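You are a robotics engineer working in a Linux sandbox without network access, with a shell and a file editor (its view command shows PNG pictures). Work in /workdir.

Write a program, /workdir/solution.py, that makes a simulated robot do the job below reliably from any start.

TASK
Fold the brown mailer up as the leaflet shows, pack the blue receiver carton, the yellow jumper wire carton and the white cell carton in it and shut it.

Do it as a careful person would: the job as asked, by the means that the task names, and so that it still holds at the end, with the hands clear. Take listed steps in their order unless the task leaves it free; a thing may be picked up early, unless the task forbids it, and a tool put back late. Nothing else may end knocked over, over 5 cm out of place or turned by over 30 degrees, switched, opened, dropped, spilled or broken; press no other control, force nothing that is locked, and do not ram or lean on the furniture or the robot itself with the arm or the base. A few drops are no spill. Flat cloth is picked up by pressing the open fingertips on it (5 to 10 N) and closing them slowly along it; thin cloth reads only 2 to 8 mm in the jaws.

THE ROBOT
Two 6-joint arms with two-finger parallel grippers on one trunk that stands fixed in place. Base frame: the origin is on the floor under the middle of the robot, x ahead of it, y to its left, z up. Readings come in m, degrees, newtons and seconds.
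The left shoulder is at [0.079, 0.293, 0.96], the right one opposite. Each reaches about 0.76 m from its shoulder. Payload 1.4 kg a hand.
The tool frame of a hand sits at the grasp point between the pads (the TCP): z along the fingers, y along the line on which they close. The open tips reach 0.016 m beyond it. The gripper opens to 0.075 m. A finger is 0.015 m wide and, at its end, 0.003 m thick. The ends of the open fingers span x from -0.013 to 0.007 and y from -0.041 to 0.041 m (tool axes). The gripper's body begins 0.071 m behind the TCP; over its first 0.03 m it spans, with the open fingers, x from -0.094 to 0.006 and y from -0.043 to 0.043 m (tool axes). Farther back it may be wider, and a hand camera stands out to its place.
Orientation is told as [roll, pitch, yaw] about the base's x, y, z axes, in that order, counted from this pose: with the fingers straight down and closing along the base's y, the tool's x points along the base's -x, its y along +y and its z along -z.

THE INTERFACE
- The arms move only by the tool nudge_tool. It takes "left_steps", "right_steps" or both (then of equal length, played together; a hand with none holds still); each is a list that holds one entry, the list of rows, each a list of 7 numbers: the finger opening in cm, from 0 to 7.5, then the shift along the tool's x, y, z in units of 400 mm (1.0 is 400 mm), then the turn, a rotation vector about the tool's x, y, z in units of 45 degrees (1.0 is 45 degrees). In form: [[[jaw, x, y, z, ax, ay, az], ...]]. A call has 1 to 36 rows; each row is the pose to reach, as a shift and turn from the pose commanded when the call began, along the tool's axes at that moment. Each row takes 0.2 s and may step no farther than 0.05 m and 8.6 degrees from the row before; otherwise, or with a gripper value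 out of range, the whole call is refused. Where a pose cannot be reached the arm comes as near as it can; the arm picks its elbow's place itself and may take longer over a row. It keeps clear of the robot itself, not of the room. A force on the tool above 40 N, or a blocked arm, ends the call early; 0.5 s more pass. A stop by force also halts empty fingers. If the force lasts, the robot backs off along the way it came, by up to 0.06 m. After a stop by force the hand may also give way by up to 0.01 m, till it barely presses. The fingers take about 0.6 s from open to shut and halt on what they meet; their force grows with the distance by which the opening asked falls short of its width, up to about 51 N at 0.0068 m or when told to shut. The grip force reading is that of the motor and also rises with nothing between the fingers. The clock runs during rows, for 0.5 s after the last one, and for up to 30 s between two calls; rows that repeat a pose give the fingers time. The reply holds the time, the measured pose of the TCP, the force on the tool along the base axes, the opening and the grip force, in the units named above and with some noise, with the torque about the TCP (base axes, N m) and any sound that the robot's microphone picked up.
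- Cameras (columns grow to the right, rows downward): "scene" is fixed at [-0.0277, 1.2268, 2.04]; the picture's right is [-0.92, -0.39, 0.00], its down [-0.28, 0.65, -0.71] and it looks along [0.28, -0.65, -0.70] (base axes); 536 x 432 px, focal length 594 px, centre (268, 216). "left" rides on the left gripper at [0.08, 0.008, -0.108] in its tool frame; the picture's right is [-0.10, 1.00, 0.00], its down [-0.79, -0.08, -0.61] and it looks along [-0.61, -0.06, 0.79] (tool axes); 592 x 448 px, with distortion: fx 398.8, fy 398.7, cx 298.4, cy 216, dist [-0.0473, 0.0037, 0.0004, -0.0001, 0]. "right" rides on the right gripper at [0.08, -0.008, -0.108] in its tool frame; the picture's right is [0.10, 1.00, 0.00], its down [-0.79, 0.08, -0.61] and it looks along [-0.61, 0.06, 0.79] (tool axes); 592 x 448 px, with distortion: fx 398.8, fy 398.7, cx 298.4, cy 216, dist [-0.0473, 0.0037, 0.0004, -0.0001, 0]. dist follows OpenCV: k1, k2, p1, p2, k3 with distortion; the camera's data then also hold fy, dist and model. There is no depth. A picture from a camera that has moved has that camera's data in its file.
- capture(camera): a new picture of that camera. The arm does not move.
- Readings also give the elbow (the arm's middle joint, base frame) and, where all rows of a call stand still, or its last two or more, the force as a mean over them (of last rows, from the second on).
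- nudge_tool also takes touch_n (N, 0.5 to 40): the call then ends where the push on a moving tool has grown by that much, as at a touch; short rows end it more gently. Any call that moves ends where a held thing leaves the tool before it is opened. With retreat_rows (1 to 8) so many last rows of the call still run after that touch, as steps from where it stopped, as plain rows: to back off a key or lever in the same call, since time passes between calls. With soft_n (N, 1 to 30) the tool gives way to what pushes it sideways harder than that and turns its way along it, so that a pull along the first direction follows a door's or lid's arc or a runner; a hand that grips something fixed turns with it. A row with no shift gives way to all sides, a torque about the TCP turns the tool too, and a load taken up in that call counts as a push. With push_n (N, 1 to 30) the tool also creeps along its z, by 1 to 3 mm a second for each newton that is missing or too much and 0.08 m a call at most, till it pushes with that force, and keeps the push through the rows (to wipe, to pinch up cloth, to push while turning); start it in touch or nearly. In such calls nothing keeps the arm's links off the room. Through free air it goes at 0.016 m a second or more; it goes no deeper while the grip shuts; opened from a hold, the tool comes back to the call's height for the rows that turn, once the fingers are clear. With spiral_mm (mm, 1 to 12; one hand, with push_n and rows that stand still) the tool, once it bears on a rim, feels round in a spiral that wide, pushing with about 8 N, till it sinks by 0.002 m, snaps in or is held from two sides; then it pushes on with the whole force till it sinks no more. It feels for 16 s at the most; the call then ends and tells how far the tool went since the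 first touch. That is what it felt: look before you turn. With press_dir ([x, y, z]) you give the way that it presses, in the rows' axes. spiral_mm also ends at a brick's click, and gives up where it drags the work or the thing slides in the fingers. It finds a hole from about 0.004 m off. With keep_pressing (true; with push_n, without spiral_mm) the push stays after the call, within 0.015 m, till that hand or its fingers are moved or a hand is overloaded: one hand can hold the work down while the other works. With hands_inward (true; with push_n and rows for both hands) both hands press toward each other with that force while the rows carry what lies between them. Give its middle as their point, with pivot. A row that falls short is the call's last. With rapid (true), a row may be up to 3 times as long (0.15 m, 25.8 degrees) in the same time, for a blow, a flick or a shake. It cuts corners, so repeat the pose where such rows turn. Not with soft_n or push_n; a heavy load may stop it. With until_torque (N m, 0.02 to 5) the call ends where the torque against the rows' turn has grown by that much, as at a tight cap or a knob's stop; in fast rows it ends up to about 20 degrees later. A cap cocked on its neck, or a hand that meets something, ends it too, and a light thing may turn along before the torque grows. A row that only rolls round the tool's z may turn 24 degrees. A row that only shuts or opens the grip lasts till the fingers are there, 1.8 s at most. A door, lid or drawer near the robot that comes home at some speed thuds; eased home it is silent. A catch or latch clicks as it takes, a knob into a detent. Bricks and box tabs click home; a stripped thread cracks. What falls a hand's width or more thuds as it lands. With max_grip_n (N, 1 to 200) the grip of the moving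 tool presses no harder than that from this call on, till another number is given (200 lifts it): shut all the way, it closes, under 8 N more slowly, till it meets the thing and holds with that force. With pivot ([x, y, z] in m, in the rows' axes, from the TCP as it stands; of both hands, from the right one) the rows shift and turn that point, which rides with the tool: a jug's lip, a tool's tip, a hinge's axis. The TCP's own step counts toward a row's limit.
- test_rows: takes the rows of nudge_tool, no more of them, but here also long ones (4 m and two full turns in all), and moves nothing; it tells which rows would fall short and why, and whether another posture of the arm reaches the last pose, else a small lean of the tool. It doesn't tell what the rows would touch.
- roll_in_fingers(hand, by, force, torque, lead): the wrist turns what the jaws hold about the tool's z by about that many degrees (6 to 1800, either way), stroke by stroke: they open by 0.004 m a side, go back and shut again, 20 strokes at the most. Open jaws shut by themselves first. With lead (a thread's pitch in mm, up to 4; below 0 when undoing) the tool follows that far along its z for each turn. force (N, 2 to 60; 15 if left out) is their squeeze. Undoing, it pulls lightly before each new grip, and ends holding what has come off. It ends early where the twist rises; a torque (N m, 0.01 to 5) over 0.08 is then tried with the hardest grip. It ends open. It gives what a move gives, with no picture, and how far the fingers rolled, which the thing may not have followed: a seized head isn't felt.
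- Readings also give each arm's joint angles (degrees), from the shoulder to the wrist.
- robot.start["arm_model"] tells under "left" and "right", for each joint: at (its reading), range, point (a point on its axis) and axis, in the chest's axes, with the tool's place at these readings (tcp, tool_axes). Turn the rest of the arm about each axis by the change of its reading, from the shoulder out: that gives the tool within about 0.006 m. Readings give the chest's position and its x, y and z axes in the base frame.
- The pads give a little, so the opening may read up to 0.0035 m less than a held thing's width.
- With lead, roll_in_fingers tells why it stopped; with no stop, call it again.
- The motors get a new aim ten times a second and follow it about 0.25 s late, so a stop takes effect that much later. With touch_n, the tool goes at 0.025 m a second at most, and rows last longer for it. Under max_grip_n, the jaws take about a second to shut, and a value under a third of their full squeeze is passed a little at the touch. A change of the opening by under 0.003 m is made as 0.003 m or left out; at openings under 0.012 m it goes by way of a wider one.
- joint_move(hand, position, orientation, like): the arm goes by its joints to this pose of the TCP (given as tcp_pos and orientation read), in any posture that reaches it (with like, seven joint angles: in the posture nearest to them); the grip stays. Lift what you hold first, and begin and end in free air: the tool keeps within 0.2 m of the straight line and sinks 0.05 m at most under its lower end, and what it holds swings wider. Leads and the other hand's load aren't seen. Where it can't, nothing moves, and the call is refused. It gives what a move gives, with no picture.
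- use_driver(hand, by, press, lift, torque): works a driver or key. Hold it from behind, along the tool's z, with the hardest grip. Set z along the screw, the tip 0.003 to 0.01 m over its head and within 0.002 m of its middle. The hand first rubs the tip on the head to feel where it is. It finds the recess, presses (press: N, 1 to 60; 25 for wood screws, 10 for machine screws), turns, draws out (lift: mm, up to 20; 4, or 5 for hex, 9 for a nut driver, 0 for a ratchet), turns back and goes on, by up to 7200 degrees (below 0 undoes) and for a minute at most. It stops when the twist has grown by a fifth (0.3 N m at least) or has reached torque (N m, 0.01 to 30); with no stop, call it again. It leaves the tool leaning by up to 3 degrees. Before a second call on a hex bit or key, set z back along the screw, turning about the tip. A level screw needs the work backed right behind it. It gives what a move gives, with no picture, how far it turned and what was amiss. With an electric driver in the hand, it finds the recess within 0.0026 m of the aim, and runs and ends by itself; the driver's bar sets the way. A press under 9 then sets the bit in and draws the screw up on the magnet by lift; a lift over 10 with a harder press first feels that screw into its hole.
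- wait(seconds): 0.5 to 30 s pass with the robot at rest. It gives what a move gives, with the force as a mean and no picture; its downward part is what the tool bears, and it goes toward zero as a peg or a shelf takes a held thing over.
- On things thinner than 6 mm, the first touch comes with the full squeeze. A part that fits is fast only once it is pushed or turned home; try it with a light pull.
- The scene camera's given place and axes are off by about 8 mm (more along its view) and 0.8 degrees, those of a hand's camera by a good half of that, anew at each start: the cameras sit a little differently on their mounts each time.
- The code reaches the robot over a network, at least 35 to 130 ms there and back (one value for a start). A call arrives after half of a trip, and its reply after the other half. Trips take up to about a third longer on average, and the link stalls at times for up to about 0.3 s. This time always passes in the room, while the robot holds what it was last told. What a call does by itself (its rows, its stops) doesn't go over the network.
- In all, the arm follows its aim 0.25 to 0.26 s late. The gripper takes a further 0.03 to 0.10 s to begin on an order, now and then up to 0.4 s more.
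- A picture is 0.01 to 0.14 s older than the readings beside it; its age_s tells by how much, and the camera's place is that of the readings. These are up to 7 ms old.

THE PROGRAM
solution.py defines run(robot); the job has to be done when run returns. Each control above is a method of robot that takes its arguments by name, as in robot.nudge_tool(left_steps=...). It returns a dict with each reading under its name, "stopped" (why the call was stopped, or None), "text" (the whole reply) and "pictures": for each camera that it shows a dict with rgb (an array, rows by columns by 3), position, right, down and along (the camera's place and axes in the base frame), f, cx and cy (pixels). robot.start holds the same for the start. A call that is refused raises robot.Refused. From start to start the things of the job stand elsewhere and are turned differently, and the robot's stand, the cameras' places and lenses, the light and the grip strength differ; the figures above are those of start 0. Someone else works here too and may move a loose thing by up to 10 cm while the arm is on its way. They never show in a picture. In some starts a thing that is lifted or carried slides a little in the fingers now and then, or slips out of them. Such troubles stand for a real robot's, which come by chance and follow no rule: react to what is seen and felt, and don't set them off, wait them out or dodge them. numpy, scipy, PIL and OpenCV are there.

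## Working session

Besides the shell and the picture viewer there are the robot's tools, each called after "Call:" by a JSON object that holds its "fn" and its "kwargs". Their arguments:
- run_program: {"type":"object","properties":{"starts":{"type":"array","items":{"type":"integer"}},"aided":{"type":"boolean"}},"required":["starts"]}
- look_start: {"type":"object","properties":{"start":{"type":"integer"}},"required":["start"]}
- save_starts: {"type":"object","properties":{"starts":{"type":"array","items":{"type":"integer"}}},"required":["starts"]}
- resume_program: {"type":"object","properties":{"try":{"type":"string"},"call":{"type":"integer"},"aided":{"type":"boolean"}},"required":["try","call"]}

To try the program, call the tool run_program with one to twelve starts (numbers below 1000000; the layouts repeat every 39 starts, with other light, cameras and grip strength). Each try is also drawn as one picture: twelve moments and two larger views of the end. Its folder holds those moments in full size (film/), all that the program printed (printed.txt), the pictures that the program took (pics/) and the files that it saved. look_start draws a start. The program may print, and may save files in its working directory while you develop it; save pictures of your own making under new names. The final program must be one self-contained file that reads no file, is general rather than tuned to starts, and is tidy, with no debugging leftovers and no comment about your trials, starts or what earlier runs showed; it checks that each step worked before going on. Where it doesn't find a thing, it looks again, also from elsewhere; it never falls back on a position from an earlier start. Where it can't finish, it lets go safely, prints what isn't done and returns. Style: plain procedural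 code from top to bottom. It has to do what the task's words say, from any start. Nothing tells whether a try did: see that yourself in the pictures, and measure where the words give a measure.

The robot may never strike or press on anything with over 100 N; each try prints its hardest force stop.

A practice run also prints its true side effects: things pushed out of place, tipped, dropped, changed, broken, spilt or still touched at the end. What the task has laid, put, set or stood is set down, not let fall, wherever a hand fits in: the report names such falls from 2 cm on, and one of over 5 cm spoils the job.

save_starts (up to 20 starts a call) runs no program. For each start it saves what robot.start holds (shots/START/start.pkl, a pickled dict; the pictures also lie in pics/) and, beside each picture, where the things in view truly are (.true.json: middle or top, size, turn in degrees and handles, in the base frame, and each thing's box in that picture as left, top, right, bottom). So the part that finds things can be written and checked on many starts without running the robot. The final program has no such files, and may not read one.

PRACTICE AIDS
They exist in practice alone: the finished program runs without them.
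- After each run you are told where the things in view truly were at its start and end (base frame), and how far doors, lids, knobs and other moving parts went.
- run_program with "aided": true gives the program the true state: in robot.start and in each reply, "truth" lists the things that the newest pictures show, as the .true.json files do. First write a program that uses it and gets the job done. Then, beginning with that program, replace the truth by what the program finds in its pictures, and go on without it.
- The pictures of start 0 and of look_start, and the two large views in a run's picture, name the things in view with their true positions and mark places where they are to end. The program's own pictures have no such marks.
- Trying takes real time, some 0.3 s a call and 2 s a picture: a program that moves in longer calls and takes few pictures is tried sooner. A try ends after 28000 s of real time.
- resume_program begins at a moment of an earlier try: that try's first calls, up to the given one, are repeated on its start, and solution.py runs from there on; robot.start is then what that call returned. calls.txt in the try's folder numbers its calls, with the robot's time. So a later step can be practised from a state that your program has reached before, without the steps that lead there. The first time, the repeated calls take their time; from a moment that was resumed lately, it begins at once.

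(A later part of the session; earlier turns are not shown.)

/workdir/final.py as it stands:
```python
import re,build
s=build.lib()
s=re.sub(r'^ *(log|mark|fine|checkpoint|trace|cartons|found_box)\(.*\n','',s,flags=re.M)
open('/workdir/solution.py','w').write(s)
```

```bash
cd /workdir && cp -r src src_bak_0915 && python3 final.py && python3 lint.py; cp solution.py final_v3.py; wc -l solution.py; grep -n "open(\|pickle\|truth\|imwrite\|np.save" solution.py | head -20; diff final_v2.py final_v3.py
```

```text
unused top []
dups []
long []
[(2317, '            print(f"Stopped: {trouble}. Not done: " + "; ".join(name for name, _ in JOB[number:]) + ".")'), (2319, '    print("The mailer is folded, packed and shut.")')]
2319 solution.py
257,258c257
<     strain = jacobian_at(hand, arm["q"]).T @ arm["force"] / STIFFNESS
<     q = arm["q"] - arm["offset"] + arm["lead"] + SAG + strain
---
>     q = arm["q"] - arm["offset"] + arm["lead"] + SAG + strain(hand, arm["q"], arm["force"])
346,347c345,346
< def fits(hand, pose, margin=8.0):
<     """Whether the arm reaches a pose with room to spare and the gripper stays clear of the robot's own shelf."""
---
> def clear_of_shelf(pose):
>     """Whether the gripper stays clear of the robot's own shelf."""
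349,350c348,354
<     clear = (corners[:, 0] > 0.18) | (corners[:, 2] > 0.9) & (corners[:, 0] > 0.13)
<     return bool(clear.all()) and solve(hand, pose, margin) is not None
---
>     return bool(np.all((corners[:, 0] > 0.18) | (corners[:, 2] > 0.9) & (corners[:, 0] > 0.13)))
> 
> 
> def fits(hand, pose, margin=8.0):
>     """Whether the arm reaches a pose with room to spare."""
>     return clear_of_shelf(pose) and solve(hand, pose, margin) is not None
> 
351a356,358
> def strain(hand, q, force):
>     """How far the soft joints give under a force or a wrench."""
>     return jacobian_at(hand, q)[:len(force)].T @ force / STIFFNESS
353,355c360,364
< def can_press(hand, pose):
<     """Whether a pose fits, with the elbow bent enough to bear a load."""
<     return fits(hand, pose) and solve(hand, pose)[2] > np.radians(42)
---
> 
> def can_press(hand, pose, force):
>     """Whether a pose fits, also as it is asked for under a load, with the elbow bent enough to bear that."""
>     q = solve(hand, pose) if fits(hand, pose) else None
>     return q is not None and q[2] > np.radians(42) and clear_of_shelf(forward(hand, q + strain(hand, q, force)))
1185c1194
<                         for x, y in ((0.11, -0.083), (0.125, 0), (0.11, 0.083), (0.105, 0.175), (0.19, 0))])
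---
>                         for x, y in ((0.04, -0.083), (0.11, -0.083), (0.125, 0), (0.11, 0.083), (0.105, 0.175), (0.19, 0))])
1199c1208
<     pitch = np.interp(point[0], (0.28, 0.34, 0.5, 0.6), (5, -12, -15, -35))
---
>     pitch = np.interp(point[0], (0.28, 0.34, 0.4, 0.5, 0.6), (12, -2, -12, -15, -35))
1203,1204c1212,1223
< def spots_for(path):
<     """A spot of the blank for each hand, as far apart as the hands can follow along a path; or None."""
---
> def pull(step):
>     """The force with which a hand presses on the blank and pulls it along."""
>     return 9 * (0.6 * step / (np.linalg.norm(step) + 1e-4) - Z)
> 
> 
> def spots_for(path, skip):
>     """A spot of the blank for each hand, as far apart as the hands can follow along a path, skipping the best few; or None."""
>     def follows(hand, i):
>         loads = (0.003, pull(points[-1, i] - points[0, i])), (0.07, 0 * Z)
>         return points[:, i, 0].min() > world["near"] + 0.02 and all(
>             can_press(hand, pressing_pose(hand, blank, PRESS_SPOTS[i], up), force) for blank in stages for up, force in loads)
> 
1207,1209c1226
<     usable = {hand: [i for i, spot in enumerate(PRESS_SPOTS) if points[:, i, 0].min() > world["near"] + 0.02
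<                      and all(can_press(hand, pressing_pose(hand, blank, spot, up)) for blank in stages for up in (0.003, 0.07))]
<               for hand in HANDS}
---
>     usable = {hand: [i for i in range(len(PRESS_SPOTS)) if follows(hand, i)] for hand in HANDS}
1212c1229
<     return dict(zip(HANDS, PRESS_SPOTS[list(max(pairs)[1:])])) if pairs else None
---
>     return dict(zip(HANDS, PRESS_SPOTS[list(sorted(pairs)[-1 - skip % len(pairs)][1:])])) if pairs else None
1221,1222c1238
<         step = (at(hand, b) - at(hand, a))[:3, 3]
<         return at(hand, b), 9 * (0.6 * step / (np.linalg.norm(step) + 1e-4) - Z)
---
>         return at(hand, b), pull((at(hand, b) - at(hand, a))[:3, 3])
1233c1249
< def turn_blank():
---
> def turn_blank(failures):
1240c1256
<         spots = spots_for(path)
---
>         spots = spots_for(path, failures)
1264c1280,1281
<     for _ in range(9):
---
>     failures = 0
>     for _ in range(14):
1266a1284
>         before = world["box"]
1269c1287
<             turn_blank()
---
>             turn_blank(failures)
1272a1291
>         failures = failures + 1 if np.all(np.less(gap(before, world["box"]), (0.005, 2))) else 0
1685c1704
<         if (twist or pitch > -37) and pitch < 37 and lowest > TABLE + 0.014 and can_press("right", pose):
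---
>         if (twist or pitch > -37) and pitch < 37 and lowest > TABLE + 0.014 and can_press("right", pose, -3 * Z):
```

Call:
{"fn": "run_program", "kwargs": {"starts": [437,438,439,440,441,442,443,444,445,446,447,448]}}

```text
start 437: the program ran to its end; ended at 1724 s after 772 calls; force stops 0; side effects: none; picture: runs/140_start437/film.png
truly, at the start (base frame, m): brown mailer middle [0.325, 0.103, 0.741], turned -52.0 degrees; blue receiver carton middle [0.2, -0.078, 0.748], turned 163.0 degrees; brown mailer inside top [0.328, 0.106, 0.743], turned -52.0 degrees; yellow jumper wire carton middle [0.316, -0.124, 0.748], turned -95.0 degrees; white cell carton middle [0.55, -0.083, 0.749], turned -110.0 degrees; brown mailer left outer wall middle [0.249, 0.2, 0.741], turned to -0.0 degrees (shut 90.0, open 0.0); brown mailer right front ear middle [0.327, -0.036, 0.741], turned to -0.0 degrees (shut 90.0, open 0.0); brown mailer left back ear middle [0.322, 0.243, 0.741], turned to 0.0 degrees (shut 90.0, open 0.0); brown mailer right inner wall middle [0.443, -0.047, 0.741], turned to 0.0 degrees (shut 90.0, open 0.0); brown mailer left wall top middle [0.227, 0.227, 0.741], turned to 0.0 degrees (shut 90.0, open 0.0); brown mailer back wall middle [0.392, 0.156, 0.741], turned to -0.0 degrees (shut 90.0, open 0.0); brown mailer left front ear middle [0.19, 0.139, 0.741], turned to -0.0 degrees (shut 90.0, open 0.0); brown mailer right wall top middle [0.422, -0.02, 0.741], turned to 0.0 degrees (shut 90.0, open 0.0); brown mailer front wall middle [0.258, 0.051, 0.741], turned to 0.0 degrees (shut 90.0, open 0.0); brown mailer left inner wall middle [0.206, 0.254, 0.741], turned to 0.0 degrees (shut 90.0, open 0.0); brown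 mailer right outer wall middle [0.4, 0.007, 0.741], turned to -0.0 degrees (shut 90.0, open 0.0)
truly, at the end (base frame, m): brown mailer middle [0.434, 0.151, 0.741], turned -87.0 degrees; brown mailer left wall top middle [0.429, 0.238, 0.805], turned to 84.8 degrees (shut 90.0, open 0.0); brown mailer left outer wall middle [0.428, 0.242, 0.773], turned to 89.6 degrees (shut 90.0, open 0.0); brown mailer left inner wall middle [0.429, 0.235, 0.774], turned to 94.5 degrees (shut 90.0, open 0.0); brown mailer left lid wing middle [0.43, 0.229, 0.779], turned to 91.9 degrees (shut 90.0, open 0.0); brown mailer front wall middle [0.379, 0.148, 0.773], turned to 89.4 degrees (shut 90.0, open 0.0); brown mailer tuck flap middle [0.382, 0.148, 0.772], turned to 88.2 degrees (shut 90.0, open 0.0); brown mailer lid middle [0.434, 0.151, 0.802], turned to 91.4 degrees (shut 90.0, open 0.0); brown mailer back wall middle [0.487, 0.154, 0.773], turned to 91.0 degrees (shut 90.0, open 0.0); brown mailer right wall top middle [0.439, 0.063, 0.805], turned to 81.1 degrees (shut 90.0, open 0.0); brown mailer right inner wall middle [0.439, 0.067, 0.775], turned to 98.2 degrees (shut 90.0, open 0.0); brown mailer right outer wall middle [0.439, 0.06, 0.773], turned to 89.6 degrees (shut 90.0, open 0.0)
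truly, parts that move: brown mailer left outer wall turns from 90 (shut) to 0 (open) degrees: -0 at the start, -0 to 90.4 on the way, 89.6 at the end; brown mailer right front ear turns from 90 (shut) to 0 (open) degrees: -0 at the start, -10.5 to 151.3 on the way, 89.5 at the end; brown mailer left back ear turns from 90 (shut) to 0 (open) degrees: 0 at the start, -27.9 to 155.7 on the way, 89.5 at the end; brown mailer right inner wall turns from 90 (shut) to 0 (open) degrees: 0 at the start, 0 to 110.2 on the way, 98.2 at the end; brown mailer left wall top turns from 90 (shut) to 0 (open) degrees: 0 at the start, 0 to 98.6 on the way, 84.8 at the end; brown mailer back wall turns from 90 (shut) to 0 (open) degrees: -0 at the start, -0.1 to 146.9 on the way, 91 at the end; brown mailer left front ear turns from 90 (shut) to 0 (open) degrees: -0 at the start, -10.5 to 147.1 on the way, 89.5 at the end; brown mailer right wall top turns from 90 (shut) to 0 (open) degrees: 0 at the start, 0 to 98 on the way, 81.1 at the end
The mailer is folded, packed and shut.

start 438: the program ran to its end; ended at 1949 s after 870 calls; force stops 0; side effects: none; picture: runs/140_start438/film.png
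truly, at the start (base frame, m): brown mailer middle [0.342, 0.131, 0.741], turned 12.0 degrees; blue receiver carton middle [0.287, -0.127, 0.748], turned -81.0 degrees; brown mailer inside top [0.341, 0.135, 0.743], turned 12.0 degrees; yellow jumper wire carton middle [0.462, -0.069, 0.748], turned -151.0 degrees; white cell carton middle [0.36, -0.04, 0.749], turned 79.0 degrees; brown mailer back wall middle [0.325, 0.214, 0.741], turned to -0.0 degrees (shut 90.0, open 0.0); brown mailer right back ear middle [0.434, 0.236, 0.741], turned to 0.0 degrees (shut 90.0, open 0.0); brown mailer lid middle [0.308, 0.297, 0.741], turned to -0.0 degrees (shut 90.0, open 0.0); brown mailer right lid wing middle [0.408, 0.318, 0.741], turned to 0.0 degrees (shut 90.0, open 0.0); brown mailer right outer wall middle [0.462, 0.156, 0.741], turned to -0.0 degrees (shut 90.0, open 0.0); brown mailer right wall top middle [0.496, 0.163, 0.741], turned to 0.0 degrees (shut 90.0, open 0.0); brown mailer left front ear middle [0.25, 0.026, 0.741], turned to -0.0 degrees (shut 90.0, open 0.0); brown mailer left back ear middle [0.216, 0.19, 0.741], turned to 0.0 degrees (shut 90.0, open 0.0); brown mailer front wall middle [0.359, 0.047, 0.741], turned to 0.0 degrees (shut 90.0, open 0.0); brown mailer left lid wing middle [0.207, 0.276, 0.741], turned to 0.0 degrees (shut 90.0, open 0.0); brown mailer right inner wall middle [0.53, 0.17, 0.741], turned to 0.0 degrees (shut 90.0, open 0.0)
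truly, at the end (base frame, m): brown mailer middle [0.438, 0.153, 0.741], turned -87.0 degrees; brown mailer left wall top middle [0.433, 0.241, 0.805], turned to 87.9 degrees (shut 90.0, open 0.0); brown mailer left outer wall middle [0.433, 0.244, 0.773], turned to 89.6 degrees (shut 90.0, open 0.0); brown mailer left lid wing middle [0.435, 0.233, 0.779], turned to 90.1 degrees (shut 90.0, open 0.0); brown mailer front wall middle [0.384, 0.151, 0.773], turned to 89.4 degrees (shut 90.0, open 0.0); brown mailer tuck flap middle [0.387, 0.151, 0.772], turned to 88.2 degrees (shut 90.0, open 0.0); brown mailer lid middle [0.438, 0.153, 0.802], turned to 91.4 degrees (shut 90.0, open 0.0); brown mailer back wall middle [0.491, 0.156, 0.773], turned to 91.0 degrees (shut 90.0, open 0.0); brown mailer right wall top middle [0.442, 0.066, 0.805], turned to 80.7 degrees (shut 90.0, open 0.0); brown mailer right inner wall middle [0.442, 0.07, 0.775], turned to 98.6 degrees (shut 90.0, open 0.0); brown mailer right outer wall middle [0.442, 0.062, 0.773], turned to 89.6 degrees (shut 90.0, open 0.0)
truly, parts that move: brown mailer back wall turns from 90 (shut) to 0 (open) degrees: -0 at the start, -0 to 146.4 on the way, 91 at the end; brown mailer right back ear turns from 90 (shut) to 0 (open) degrees: 0 at the start, -27.9 to 165.6 on the way, 89.9 at the end; brown mailer lid turns from 90 (shut) to 0 (open) degrees: -0 at the start, -4.1 to 91.5 on the way, 91.4 at the end; brown mailer right lid wing turns from 90 (shut) to 0 (open) degrees: 0 at the start, -1.1 to 156.8 on the way, 93.7 at the end; brown mailer right outer wall turns from 90 (shut) to 0 (open) degrees: -0 at the start, -0.9 to 90.4 on the way, 89.6 at the end; brown mailer right wall top turns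 from 90 (shut) to 0 (open) degrees: 0 at the start, -0.1 to 97.7 on the way, 80.7 at the end; brown mailer left front ear turns from 90 (shut) to 0 (open) degrees: -0 at the start, -0 to 146.2 on the way, 89.5 at the end; brown mailer left back ear turns from 90 (shut) to 0 (open) degrees: 0 at the start, -27.9 to 149.5 on the way, 89.5 at the end
The mailer is folded, packed and shut.

start 439: the program ran to its end; ended at 1888 s after 834 calls; force stops 0; side effects: none; picture: runs/140_start439/film.png
truly, at the start (base frame, m): brown mailer middle [0.39, 0.177, 0.741], turned -100.0 degrees; blue receiver carton middle [0.351, -0.116, 0.748], turned -1.0 degrees; brown mailer inside top [0.394, 0.177, 0.743], turned -100.0 degrees; yellow jumper wire carton middle [0.637, -0.116, 0.748], turned -132.0 degrees; white cell carton middle [0.493, -0.138, 0.749], turned -144.0 degrees; brown mailer front wall middle [0.307, 0.192, 0.741], turned to -0.0 degrees (shut 90.0, open 0.0); brown mailer left front ear middle [0.327, 0.302, 0.741], turned to -0.0 degrees (shut 90.0, open 0.0); brown mailer left outer wall middle [0.412, 0.298, 0.741], turned to -0.0 degrees (shut 90.0, open 0.0); brown mailer right front ear middle [0.288, 0.083, 0.741], turned to -0.0 degrees (shut 90.0, open 0.0); brown mailer back wall middle [0.475, 0.162, 0.741], turned to -0.0 degrees (shut 90.0, open 0.0); brown mailer right outer wall middle [0.369, 0.057, 0.741], turned to -0.0 degrees (shut 90.0, open 0.0); brown mailer right inner wall middle [0.357, -0.011, 0.741], turned to 0.0 degrees (shut 90.0, open 0.0); brown mailer left wall top middle [0.418, 0.332, 0.741], turned to 0.0 degrees (shut 90.0, open 0.0); brown mailer left back ear middle [0.493, 0.272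, 0.741], turned to 0.0 degrees (shut 90.0, open 0.0); brown mailer right wall top middle [0.363, 0.022, 0.741], turned to 0.0 degrees (shut 90.0, open 0.0); brown mailer right back ear middle [0.454, 0.053, 0.741], turned to 0.0 degrees (shut 90.0, open 0.0)
truly, at the end (base frame, m): brown mailer middle [0.439, 0.149, 0.741], turned -89.0 degrees; brown mailer left wall top middle [0.438, 0.236, 0.804], turned to 91.3 degrees (shut 90.0, open 0.0); brown mailer left outer wall middle [0.438, 0.24, 0.773], turned to 89.6 degrees (shut 90.0, open 0.0); brown mailer left lid wing middle [0.439, 0.227, 0.779], turned to 92.9 degrees (shut 90.0, open 0.0); brown mailer front wall middle [0.385, 0.148, 0.773], turned to 89.4 degrees (shut 90.0, open 0.0); brown mailer tuck flap middle [0.388, 0.148, 0.772], turned to 88.2 degrees (shut 90.0, open 0.0); brown mailer lid middle [0.44, 0.149, 0.802], turned to 91.4 degrees (shut 90.0, open 0.0); steel parts dish middle [0.18, -0.62, 0.781], turned 180.0 degrees; brown mailer back wall middle [0.493, 0.149, 0.773], turned to 91.0 degrees (shut 90.0, open 0.0); brown mailer right wall top middle [0.44, 0.061, 0.805], turned to 81.9 degrees (shut 90.0, open 0.0); top left desk drawer middle [0.051, -0.406, 0.618], slid to 0.0 (shut 0.0, open 0.33); brown mailer right inner wall middle [0.44, 0.065, 0.774], turned to 97.4 degrees (shut 90.0, open 0.0); brown mailer right outer wall middle [0.441, 0.058, 0.773], turned to 89.6 degrees (shut 90.0, open 0.0); parts scale middle [-0.03, -0.65, 0.769], turned 180.0 degrees
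truly, parts that move: brown mailer front wall turns from 90 (shut) to 0 (open) degrees: -0 at the start, -0 to 139.2 on the way, 89.4 at the end; brown mailer left front ear turns from 90 (shut) to 0 (open) degrees: -0 at the start, -8.8 to 148.8 on the way, 89.5 at the end; brown mailer left outer wall turns from 90 (shut) to 0 (open) degrees: -0 at the start, -0.1 to 90.4 on the way, 89.6 at the end; brown mailer right front ear turns from 90 (shut) to 0 (open) degrees: -0 at the start, -1.1 to 149.7 on the way, 89.5 at the end; brown mailer back wall turns from 90 (shut) to 0 (open) degrees: -0 at the start, -0 to 147.2 on the way, 91 at the end; brown mailer right outer wall turns from 90 (shut) to 0 (open) degrees: -0 at the start, -0 to 90.4 on the way, 89.6 at the end; brown mailer right inner wall turns from 90 (shut) to 0 (open) degrees: 0 at the start, 0 to 108.9 on the way, 97.4 at the end; brown mailer left wall top turns from 90 (shut) to 0 (open) degrees: 0 at the start, -0.1 to 99.4 on the way, 91.3 at the end
The mailer is folded, packed and shut.

start 440: the program ran to its end; ended at 1967 s after 895 calls; force stops 0; side effects: none; picture: runs/140_start440/film.png
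truly, at the start (base frame, m): brown mailer middle [0.33, 0.249, 0.741], turned -75.0 degrees; blue receiver carton middle [0.238, -0.09, 0.748], turned 96.0 degrees; brown mailer inside top [0.333, 0.25, 0.743], turned -75.0 degrees; yellow jumper wire carton middle [0.428, -0.085, 0.748], turned 46.0 degrees; white cell carton middle [0.342, -0.123, 0.749], turned 144.0 degrees; brown mailer front wall middle [0.247, 0.227, 0.741], turned to 0.0 degrees (shut 90.0, open 0.0); brown mailer back wall middle [0.412, 0.271, 0.741], turned to -0.0 degrees (shut 90.0, open 0.0); brown mailer right outer wall middle [0.361, 0.13, 0.741], turned to -0.0 degrees (shut 90.0, open 0.0); brown mailer right front ear middle [0.277, 0.12, 0.741], turned to -0.0 degrees (shut 90.0, open 0.0); brown mailer right back ear middle [0.439, 0.163, 0.741], turned to 0.0 degrees (shut 90.0, open 0.0); brown mailer right wall top middle [0.37, 0.097, 0.741], turned to 0.0 degrees (shut 90.0, open 0.0); brown mailer left outer wall middle [0.298, 0.367, 0.741], turned to -0.0 degrees (shut 90.0, open 0.0); brown mailer left front ear middle [0.22, 0.335, 0.741], turned to -0.0 degrees (shut 90.0, open 0.0); brown mailer left back ear middle [0.382, 0.378, 0.741], turned to 0.0 degrees (shut 90.0, open 0.0); brown mailer right inner wall middle [0.379, 0.063, 0.741], turned to 0.0 degrees (shut 90.0, open 0.0); brown mailer lid middle [0.493, 0.292, 0.741], turned to -0.0 degrees (shut 90.0, open 0.0)
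truly, at the end (base frame, m): brown mailer left wall top middle [0.432, 0.237, 0.805], turned to 89.2 degrees (shut 90.0, open 0.0); brown mailer left outer wall middle [0.432, 0.24, 0.773], turned to 89.6 degrees (shut 90.0, open 0.0); brown mailer left lid wing middle [0.433, 0.227, 0.779], turned to 92.4 degrees (shut 90.0, open 0.0); brown mailer front wall middle [0.381, 0.146, 0.773], turned to 89.4 degrees (shut 90.0, open 0.0); brown mailer tuck flap middle [0.384, 0.147, 0.772], turned to 88.2 degrees (shut 90.0, open 0.0); brown mailer lid middle [0.436, 0.149, 0.802], turned to 91.4 degrees (shut 90.0, open 0.0); brown mailer back wall middle [0.489, 0.151, 0.773], turned to 91.0 degrees (shut 90.0, open 0.0); brown mailer right wall top middle [0.44, 0.061, 0.805], turned to 84.8 degrees (shut 90.0, open 0.0); steel parts dish middle [0.03, -0.62, 0.781], turned 180.0 degrees; brown mailer right inner wall middle [0.44, 0.065, 0.774], turned to 94.5 degrees (shut 90.0, open 0.0); brown mailer right outer wall middle [0.44, 0.058, 0.773], turned to 89.6 degrees (shut 90.0, open 0.0)
truly, parts that move: brown mailer front wall turns from 90 (shut) to 0 (open) degrees: 0 at the start, 0 to 139.4 on the way, 89.4 at the end; brown mailer back wall turns from 90 (shut) to 0 (open) degrees: -0 at the start, -0 to 147.8 on the way, 91 at the end; brown mailer right outer wall turns from 90 (shut) to 0 (open) degrees: -0 at the start, -1.2 to 90.4 on the way, 89.6 at the end; brown mailer right front ear turns from 90 (shut) to 0 (open) degrees: -0 at the start, -9.3 to 150.2 on the way, 89.5 at the end; brown mailer right back ear turns from 90 (shut) to 0 (open) degrees: 0 at the start, -31.5 to 163.5 on the way, 90 at the end; brown mailer right wall top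 turns from 90 (shut) to 0 (open) degrees: 0 at the start, 0 to 99.3 on the way, 84.8 at the end; brown mailer left outer wall turns from 90 (shut) to 0 (open) degrees: -0 at the start, -0 to 90.4 on the way, 89.6 at the end; brown mailer left front ear turns from 90 (shut) to 0 (open) degrees: -0 at the start, -9.3 to 145.2 on the way, 89.5 at the end
The mailer is folded, packed and shut.

start 441: the program ran to its end; ended at 1656 s after 733 calls; force stops 0; side effects: none; picture: runs/140_start441/film.png
truly, at the start (base frame, m): brown mailer middle [0.456, 0.081, 0.741], turned -66.0 degrees; blue receiver carton middle [0.471, -0.203, 0.748], turned 117.0 degrees; brown mailer inside top [0.46, 0.082, 0.743], turned -66.0 degrees; yellow jumper wire carton middle [0.624, -0.142, 0.748], turned -103.0 degrees; white cell carton middle [0.742, -0.035, 0.749], turned 88.0 degrees; brown mailer left front ear middle [0.334, 0.149, 0.741], turned to -0.0 degrees (shut 90.0, open 0.0); brown mailer left outer wall middle [0.407, 0.193, 0.741], turned to -0.0 degrees (shut 90.0, open 0.0); brown mailer left wall top middle [0.393, 0.225, 0.741], turned to 0.0 degrees (shut 90.0, open 0.0); brown mailer left inner wall middle [0.379, 0.256, 0.741], turned to 0.0 degrees (shut 90.0, open 0.0); brown mailer front wall middle [0.378, 0.046, 0.741], turned to 0.0 degrees (shut 90.0, open 0.0); brown mailer right front ear middle [0.424, -0.055, 0.741], turned to -0.0 degrees (shut 90.0, open 0.0); brown mailer left back ear middle [0.488, 0.216, 0.741], turned to 0.0 degrees (shut 90.0, open 0.0); brown mailer back wall middle [0.534, 0.115, 0.741], turned to -0.0 degrees (shut 90.0, open 0.0); brown mailer right inner wall middle [0.533, -0.095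, 0.741], turned to 0.0 degrees (shut 90.0, open 0.0); brown mailer right wall top middle [0.519, -0.064, 0.741], turned to 0.0 degrees (shut 90.0, open 0.0); brown mailer right outer wall middle [0.505, -0.032, 0.741], turned to -0.0 degrees (shut 90.0, open 0.0)
truly, at the end (base frame, m): brown mailer left wall top middle [0.429, 0.242, 0.805], turned to 88.9 degrees (shut 90.0, open 0.0); brown mailer left outer wall middle [0.428, 0.245, 0.773], turned to 89.6 degrees (shut 90.0, open 0.0); brown mailer left lid wing middle [0.43, 0.233, 0.779], turned to 91.9 degrees (shut 90.0, open 0.0); brown mailer front wall middle [0.38, 0.15, 0.773], turned to 89.4 degrees (shut 90.0, open 0.0); brown mailer tuck flap middle [0.383, 0.151, 0.772], turned to 88.2 degrees (shut 90.0, open 0.0); brown mailer lid middle [0.435, 0.154, 0.802], turned to 91.4 degrees (shut 90.0, open 0.0); brown mailer back wall middle [0.488, 0.158, 0.773], turned to 91.0 degrees (shut 90.0, open 0.0); brown mailer right wall top middle [0.441, 0.067, 0.805], turned to 86.8 degrees (shut 90.0, open 0.0); brown mailer right inner wall middle [0.44, 0.07, 0.774], turned to 92.5 degrees (shut 90.0, open 0.0); top left desk drawer middle [0.101, -0.506, 0.618], slid to 0.0 (shut 0.0, open 0.33); brown mailer right outer wall middle [0.441, 0.063, 0.773], turned to 89.6 degrees (shut 90.0, open 0.0); steel parts dish middle [0.23, -0.72, 0.781], turned 180.0 degrees
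truly, parts that move: brown mailer left front ear turns from 90 (shut) to 0 (open) degrees: -0 at the start, -4.5 to 143.9 on the way, 89.5 at the end; brown mailer left outer wall turns from 90 (shut) to 0 (open) degrees: -0 at the start, -0.8 to 90.4 on the way, 89.6 at the end; brown mailer left wall top turns from 90 (shut) to 0 (open) degrees: 0 at the start, 0 to 99.2 on the way, 88.9 at the end; brown mailer left inner wall turns from 90 (shut) to 0 (open) degrees: 0 at the start, 0 to 104.8 on the way, 90.4 at the end; brown mailer front wall turns from 90 (shut) to 0 (open) degrees: 0 at the start, 0 to 137 on the way, 89.4 at the end; brown mailer right front ear turns from 90 (shut) to 0 (open) degrees: -0 at the start, -4.5 to 146.5 on the way, 89.5 at the end; brown mailer left back ear turns from 90 (shut) to 0 (open) degrees: 0 at the start, -28.7 to 154.8 on the way, 89.5 at the end; brown mailer back wall turns from 90 (shut) to 0 (open) degrees: -0 at the start, -0 to 147.2 on the way, 91 at the end
The mailer is folded, packed and shut.

start 442: the program ran to its end; ended at 1662 s after 745 calls; force stops 0; side effects: none; picture: runs/140_start442/film.png
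truly, at the start (base frame, m): brown mailer middle [0.426, 0.113, 0.741], turned -101.0 degrees; blue receiver carton middle [0.313, -0.247, 0.748], turned -74.0 degrees; brown mailer inside top [0.43, 0.113, 0.743], turned -101.0 degrees; yellow jumper wire carton middle [0.401, -0.191, 0.748], turned -33.0 degrees; white cell carton middle [0.533, -0.146, 0.749], turned -80.0 degrees; brown mailer front wall middle [0.343, 0.129, 0.741], turned to 0.0 degrees (shut 90.0, open 0.0); brown mailer right front ear middle [0.323, 0.02, 0.741], turned to -0.0 degrees (shut 90.0, open 0.0); brown mailer right outer wall middle [0.403, -0.007, 0.741], turned to -0.0 degrees (shut 90.0, open 0.0); brown mailer right wall top middle [0.397, -0.041, 0.741], turned to 0.0 degrees (shut 90.0, open 0.0); brown mailer right inner wall middle [0.39, -0.075, 0.741], turned to 0.0 degrees (shut 90.0, open 0.0); brown mailer left front ear middle [0.365, 0.238, 0.741], turned to -0.0 degrees (shut 90.0, open 0.0); brown mailer right back ear middle [0.488, -0.012, 0.741], turned to 0.0 degrees (shut 90.0, open 0.0); brown mailer back wall middle [0.511, 0.097, 0.741], turned to -0.0 degrees (shut 90.0, open 0.0); brown mailer left outer wall middle [0.449, 0.234, 0.741], turned to -0.0 degrees (shut 90.0, open 0.0); brown mailer left wall top middle [0.456, 0.268, 0.741], turned to 0.0 degrees (shut 90.0, open 0.0); brown mailer left back ear middle [0.53, 0.207, 0.741], turned to 0.0 degrees (shut 90.0, open 0.0)
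truly, at the end (base frame, m): brown mailer middle [0.436, 0.15, 0.741], turned -86.0 degrees; brown mailer left wall top middle [0.429, 0.238, 0.804], turned to 92.3 degrees (shut 90.0, open 0.0); brown mailer left outer wall middle [0.429, 0.241, 0.773], turned to 89.6 degrees (shut 90.0, open 0.0); brown mailer left lid wing middle [0.431, 0.229, 0.779], turned to 91.1 degrees (shut 90.0, open 0.0); brown mailer front wall middle [0.382, 0.146, 0.773], turned to 89.4 degrees (shut 90.0, open 0.0); brown mailer tuck flap middle [0.385, 0.146, 0.772], turned to 88.2 degrees (shut 90.0, open 0.0); brown mailer lid middle [0.436, 0.15, 0.802], turned to 91.4 degrees (shut 90.0, open 0.0); brown mailer back wall middle [0.489, 0.154, 0.773], turned to 91.0 degrees (shut 90.0, open 0.0); brown mailer right wall top middle [0.443, 0.063, 0.805], turned to 80.6 degrees (shut 90.0, open 0.0); brown mailer right inner wall middle [0.442, 0.067, 0.775], turned to 98.7 degrees (shut 90.0, open 0.0); brown mailer right outer wall middle [0.443, 0.06, 0.773], turned to 89.6 degrees (shut 90.0, open 0.0); wing nut middle [0.13, -0.702, 0.784], turned 180.0 degrees; steel parts dish middle [0.13, -0.72, 0.781], turned 180.0 degrees; nut middle [0.15, -0.738, 0.778], turned -170.0 degrees; top left desk drawer middle [0.001, -0.506, 0.618], slid to 0.0 (shut 0.0, open 0.33); nut middle [0.11, -0.74, 0.778], turned -140.0 degrees
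truly, parts that move: brown mailer front wall turns from 90 (shut) to 0 (open) degrees: 0 at the start, 0 to 137.9 on the way, 89.4 at the end; brown mailer right front ear turns from 90 (shut) to 0 (open) degrees: -0 at the start, -6.2 to 146.9 on the way, 89.5 at the end; brown mailer right outer wall turns from 90 (shut) to 0 (open) degrees: -0 at the start, -0 to 90.4 on the way, 89.6 at the end; brown mailer right wall top turns from 90 (shut) to 0 (open) degrees: 0 at the start, -0.1 to 98.8 on the way, 80.6 at the end; brown mailer right inner wall turns from 90 (shut) to 0 (open) degrees: 0 at the start, 0 to 110.6 on the way, 98.7 at the end; brown mailer left front ear turns from 90 (shut) to 0 (open) degrees: -0 at the start, -6.2 to 143.4 on the way, 89.5 at the end; brown mailer right back ear turns from 90 (shut) to 0 (open) degrees: 0 at the start, -27.9 to 161.6 on the way, 89.9 at the end; brown mailer back wall turns from 90 (shut) to 0 (open) degrees: -0 at the start, -0 to 147.1 on the way, 91 at the end
The mailer is folded, packed and shut.

start 443: the program ran to its end; ended at 2045 s after 891 calls; force stops 0; side effects: none; picture: runs/140_start443/film.png
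truly, at the start (base frame, m): brown mailer middle [0.461, 0.131, 0.741], turned -64.0 degrees; blue receiver carton middle [0.37, -0.072, 0.748], turned -121.0 degrees; brown mailer inside top [0.465, 0.133, 0.743], turned -64.0 degrees; yellow jumper wire carton middle [0.376, -0.158, 0.748], turned 55.0 degrees; white cell carton middle [0.508, -0.149, 0.749], turned 51.0 degrees; brown mailer left front ear middle [0.337, 0.194, 0.741], turned to -0.0 degrees (shut 90.0, open 0.0); brown mailer front wall middle [0.385, 0.094, 0.741], turned to 0.0 degrees (shut 90.0, open 0.0); brown mailer left outer wall middle [0.407, 0.241, 0.741], turned to -0.0 degrees (shut 90.0, open 0.0); brown mailer left wall top middle [0.392, 0.272, 0.741], turned to 0.0 degrees (shut 90.0, open 0.0); brown mailer right front ear middle [0.435, -0.006, 0.741], turned to -0.0 degrees (shut 90.0, open 0.0); brown mailer left inner wall middle [0.376, 0.303, 0.741], turned to 0.0 degrees (shut 90.0, open 0.0); brown mailer left back ear middle [0.487, 0.268, 0.741], turned to 0.0 degrees (shut 90.0, open 0.0); brown mailer right outer wall middle [0.515, 0.021, 0.741], turned to -0.0 degrees (shut 90.0, open 0.0); brown mailer back wall middle [0.538, 0.169, 0.741], turned to -0.0 degrees (shut 90.0, open 0.0); brown mailer right wall top middle [0.531, -0.01, 0.741], turned to 0.0 degrees (shut 90.0, open 0.0); brown mailer right inner wall middle [0.546, -0.041, 0.741], turned to 0.0 degrees (shut 90.0, open 0.0)
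truly, at the end (base frame, m): brown mailer middle [0.437, 0.154, 0.741], turned -86.0 degrees; brown mailer left wall top middle [0.432, 0.241, 0.805], turned to 88.5 degrees (shut 90.0, open 0.0); brown mailer left outer wall middle [0.431, 0.244, 0.773], turned to 89.6 degrees (shut 90.0, open 0.0); brown mailer left lid wing middle [0.433, 0.232, 0.779], turned to 91.3 degrees (shut 90.0, open 0.0); brown mailer front wall middle [0.383, 0.15, 0.773], turned to 89.4 degrees (shut 90.0, open 0.0); brown mailer tuck flap middle [0.386, 0.15, 0.772], turned to 88.2 degrees (shut 90.0, open 0.0); brown mailer lid middle [0.438, 0.154, 0.802], turned to 91.4 degrees (shut 90.0, open 0.0); steel parts dish middle [0.18, -0.62, 0.781], turned 180.0 degrees; brown mailer back wall middle [0.491, 0.157, 0.773], turned to 91.0 degrees (shut 90.0, open 0.0); brown mailer right wall top middle [0.443, 0.066, 0.805], turned to 80.7 degrees (shut 90.0, open 0.0); brown mailer right inner wall middle [0.443, 0.07, 0.775], turned to 98.6 degrees (shut 90.0, open 0.0); top left desk drawer middle [0.051, -0.406, 0.618], slid to 0.0 (shut 0.0, open 0.33); brown mailer right outer wall middle [0.444, 0.063, 0.773], turned to 89.6 degrees (shut 90.0, open 0.0); parts scale middle [-0.03, -0.65, 0.769], turned 180.0 degrees
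truly, parts that move: brown mailer left front ear turns from 90 (shut) to 0 (open) degrees: -0 at the start, -4.6 to 149.6 on the way, 89.5 at the end; brown mailer front wall turns from 90 (shut) to 0 (open) degrees: 0 at the start, 0 to 137.1 on the way, 89.4 at the end; brown mailer left outer wall turns from 90 (shut) to 0 (open) degrees: -0 at the start, -0 to 90.4 on the way, 89.6 at the end; brown mailer left wall top turns from 90 (shut) to 0 (open) degrees: 0 at the start, -0.1 to 99.5 on the way, 88.5 at the end; brown mailer right front ear turns from 90 (shut) to 0 (open) degrees: -0 at the start, -4.6 to 148.7 on the way, 89.5 at the end; brown mailer left inner wall turns from 90 (shut) to 0 (open) degrees: 0 at the start, 0 to 109.3 on the way, 90.9 at the end; brown mailer left back ear turns from 90 (shut) to 0 (open) degrees: 0 at the start, -27.9 to 144.3 on the way, 89.5 at the end; brown mailer right outer wall turns from 90 (shut) to 0 (open) degrees: -0 at the start, -0 to 90.4 on the way, 89.6 at the end
The mailer is folded, packed and shut.

start 444: the program ran to its end; ended at 1588 s after 682 calls; force stops 0; side effects: none; picture: runs/140_start444/film.png
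truly, at the start (base frame, m): brown mailer middle [0.421, 0.1, 0.741], turned -114.0 degrees; blue receiver carton middle [0.51, -0.243, 0.748], turned 113.0 degrees; brown mailer inside top [0.425, 0.099, 0.743], turned -114.0 degrees; yellow jumper wire carton middle [0.36, -0.244, 0.748], turned 133.0 degrees; white cell carton middle [0.453, -0.159, 0.749], turned 177.0 degrees; brown mailer front wall middle [0.343, 0.134, 0.741], turned to 0.0 degrees (shut 90.0, open 0.0); brown mailer right front ear middle [0.3, 0.032, 0.741], turned to -0.0 degrees (shut 90.0, open 0.0); brown mailer right inner wall middle [0.345, -0.075, 0.741], turned to 0.0 degrees (shut 90.0, open 0.0); brown mailer right wall top middle [0.359, -0.044, 0.741], turned to 0.0 degrees (shut 90.0, open 0.0); brown mailer left front ear middle [0.389, 0.236, 0.741], turned to -0.0 degrees (shut 90.0, open 0.0); brown mailer right outer wall middle [0.372, -0.012, 0.741], turned to -0.0 degrees (shut 90.0, open 0.0); brown mailer right back ear middle [0.454, -0.035, 0.741], turned to 0.0 degrees (shut 90.0, open 0.0); brown mailer left outer wall middle [0.47, 0.213, 0.741], turned to -0.0 degrees (shut 90.0, open 0.0); brown mailer back wall middle [0.5, 0.066, 0.741], turned to -0.0 degrees (shut 90.0, open 0.0); brown mailer left wall top middle [0.484, 0.245, 0.741], turned to 0.0 degrees (shut 90.0, open 0.0); brown mailer right lid wing middle [0.536, -0.061, 0.741], turned to 0.0 degrees (shut 90.0, open 0.0)
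truly, at the end (base frame, m): brown mailer left wall top middle [0.435, 0.236, 0.805], turned to 82.6 degrees (shut 90.0, open 0.0); brown mailer left outer wall middle [0.435, 0.239, 0.773], turned to 89.6 degrees (shut 90.0, open 0.0); brown mailer left inner wall middle [0.435, 0.232, 0.774], turned to 96.7 degrees (shut 90.0, open 0.0); brown mailer left lid wing middle [0.437, 0.228, 0.779], turned to 89.1 degrees (shut 90.0, open 0.0); brown mailer front wall middle [0.386, 0.145, 0.773], turned to 89.4 degrees (shut 90.0, open 0.0); brown mailer tuck flap middle [0.389, 0.145, 0.772], turned to 88.1 degrees (shut 90.0, open 0.0); brown mailer lid middle [0.44, 0.148, 0.802], turned to 91.4 degrees (shut 90.0, open 0.0); brown mailer back wall middle [0.493, 0.151, 0.773], turned to 91.0 degrees (shut 90.0, open 0.0); brown mailer right wall top middle [0.445, 0.061, 0.805], turned to 81.3 degrees (shut 90.0, open 0.0); brown mailer right inner wall middle [0.445, 0.065, 0.775], turned to 97.9 degrees (shut 90.0, open 0.0); brown mailer right outer wall middle [0.445, 0.057, 0.773], turned to 89.6 degrees (shut 90.0, open 0.0); top left desk drawer middle [0.001, -0.506, 0.618], slid to 0.0 (shut 0.0, open 0.33)
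truly, parts that move: brown mailer front wall turns from 90 (shut) to 0 (open) degrees: 0 at the start, 0 to 138.1 on the way, 89.4 at the end; brown mailer right front ear turns from 90 (shut) to 0 (open) degrees: -0 at the start, -6.5 to 148.4 on the way, 89.5 at the end; brown mailer right inner wall turns from 90 (shut) to 0 (open) degrees: 0 at the start, 0 to 110 on the way, 97.9 at the end; brown mailer right wall top turns from 90 (shut) to 0 (open) degrees: 0 at the start, -0.1 to 96.8 on the way, 81.3 at the end; brown mailer left front ear turns from 90 (shut) to 0 (open) degrees: -0 at the start, -6.5 to 146.3 on the way, 89.5 at the end; brown mailer right outer wall turns from 90 (shut) to 0 (open) degrees: -0 at the start, -0.8 to 90.4 on the way, 89.6 at the end; brown mailer right back ear turns from 90 (shut) to 0 (open) degrees: 0 at the start, -26 to 159.4 on the way, 90 at the end; brown mailer left outer wall turns from 90 (shut) to 0 (open) degrees: -0 at the start, -0 to 90.4 on the way, 89.6 at the end
The mailer is folded, packed and shut.

start 445: the program ran to its end; ended at 1714 s after 780 calls; force stops 0; side effects: none; picture: runs/140_start445/film.png
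truly, at the start (base frame, m): brown mailer middle [0.453, 0.102, 0.741], turned -12.0 degrees; blue receiver carton middle [0.434, -0.113, 0.748], turned 30.0 degrees; brown mailer inside top [0.454, 0.106, 0.743], turned -12.0 degrees; yellow jumper wire carton middle [0.551, -0.148, 0.748], turned 18.0 degrees; white cell carton middle [0.302, -0.062, 0.749], turned 143.0 degrees; brown mailer left inner wall middle [0.266, 0.142, 0.741], turned to -0.0 degrees (shut 90.0, open 0.0); brown mailer left wall top middle [0.3, 0.135, 0.741], turned to -0.0 degrees (shut 90.0, open 0.0); brown mailer left front ear middle [0.327, 0.043, 0.741], turned to -0.0 degrees (shut 90.0, open 0.0); brown mailer left outer wall middle [0.334, 0.128, 0.741], turned to -0.0 degrees (shut 90.0, open 0.0); steel parts dish middle [0.13, -0.62, 0.781], turned 180.0 degrees; brown mailer left back ear middle [0.362, 0.207, 0.741], turned to 0.0 degrees (shut 90.0, open 0.0); brown mailer front wall middle [0.435, 0.018, 0.741], turned to 0.0 degrees (shut 90.0, open 0.0); brown mailer back wall middle [0.472, 0.185, 0.741], turned to -0.0 degrees (shut 90.0, open 0.0); brown mailer left lid wing middle [0.389, 0.289, 0.741], turned to 0.0 degrees (shut 90.0, open 0.0); brown mailer lid middle [0.489, 0.267, 0.741], turned to -0.0 degrees (shut 90.0, open 0.0); brown mailer right front ear middle [0.544, -0.004, 0.741], turned to -0.0 degrees (shut 90.0, open 0.0)
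truly, at the end (base frame, m): brown mailer middle [0.438, 0.15, 0.741], turned -88.0 degrees; brown mailer left wall top middle [0.435, 0.238, 0.805], turned to 90.2 degrees (shut 90.0, open 0.0); brown mailer left outer wall middle [0.435, 0.241, 0.773], turned to 89.6 degrees (shut 90.0, open 0.0); brown mailer left lid wing middle [0.437, 0.228, 0.779], turned to 94.2 degrees (shut 90.0, open 0.0); brown mailer front wall middle [0.383, 0.148, 0.773], turned to 89.4 degrees (shut 90.0, open 0.0); brown mailer tuck flap middle [0.386, 0.148, 0.772], turned to 88.1 degrees (shut 90.0, open 0.0); brown mailer lid middle [0.438, 0.15, 0.802], turned to 91.4 degrees (shut 90.0, open 0.0); steel parts dish middle [0.13, -0.62, 0.781], turned 180.0 degrees; brown mailer back wall middle [0.491, 0.151, 0.773], turned to 91.0 degrees (shut 90.0, open 0.0); brown mailer right wall top middle [0.44, 0.062, 0.805], turned to 81.3 degrees (shut 90.0, open 0.0); brown mailer right inner wall middle [0.44, 0.066, 0.775], turned to 98.0 degrees (shut 90.0, open 0.0); brown mailer right outer wall middle [0.44, 0.059, 0.773], turned to 89.6 degrees (shut 90.0, open 0.0); top left desk drawer middle [0.001, -0.406, 0.618], slid to 0.0 (shut 0.0, open 0.33)
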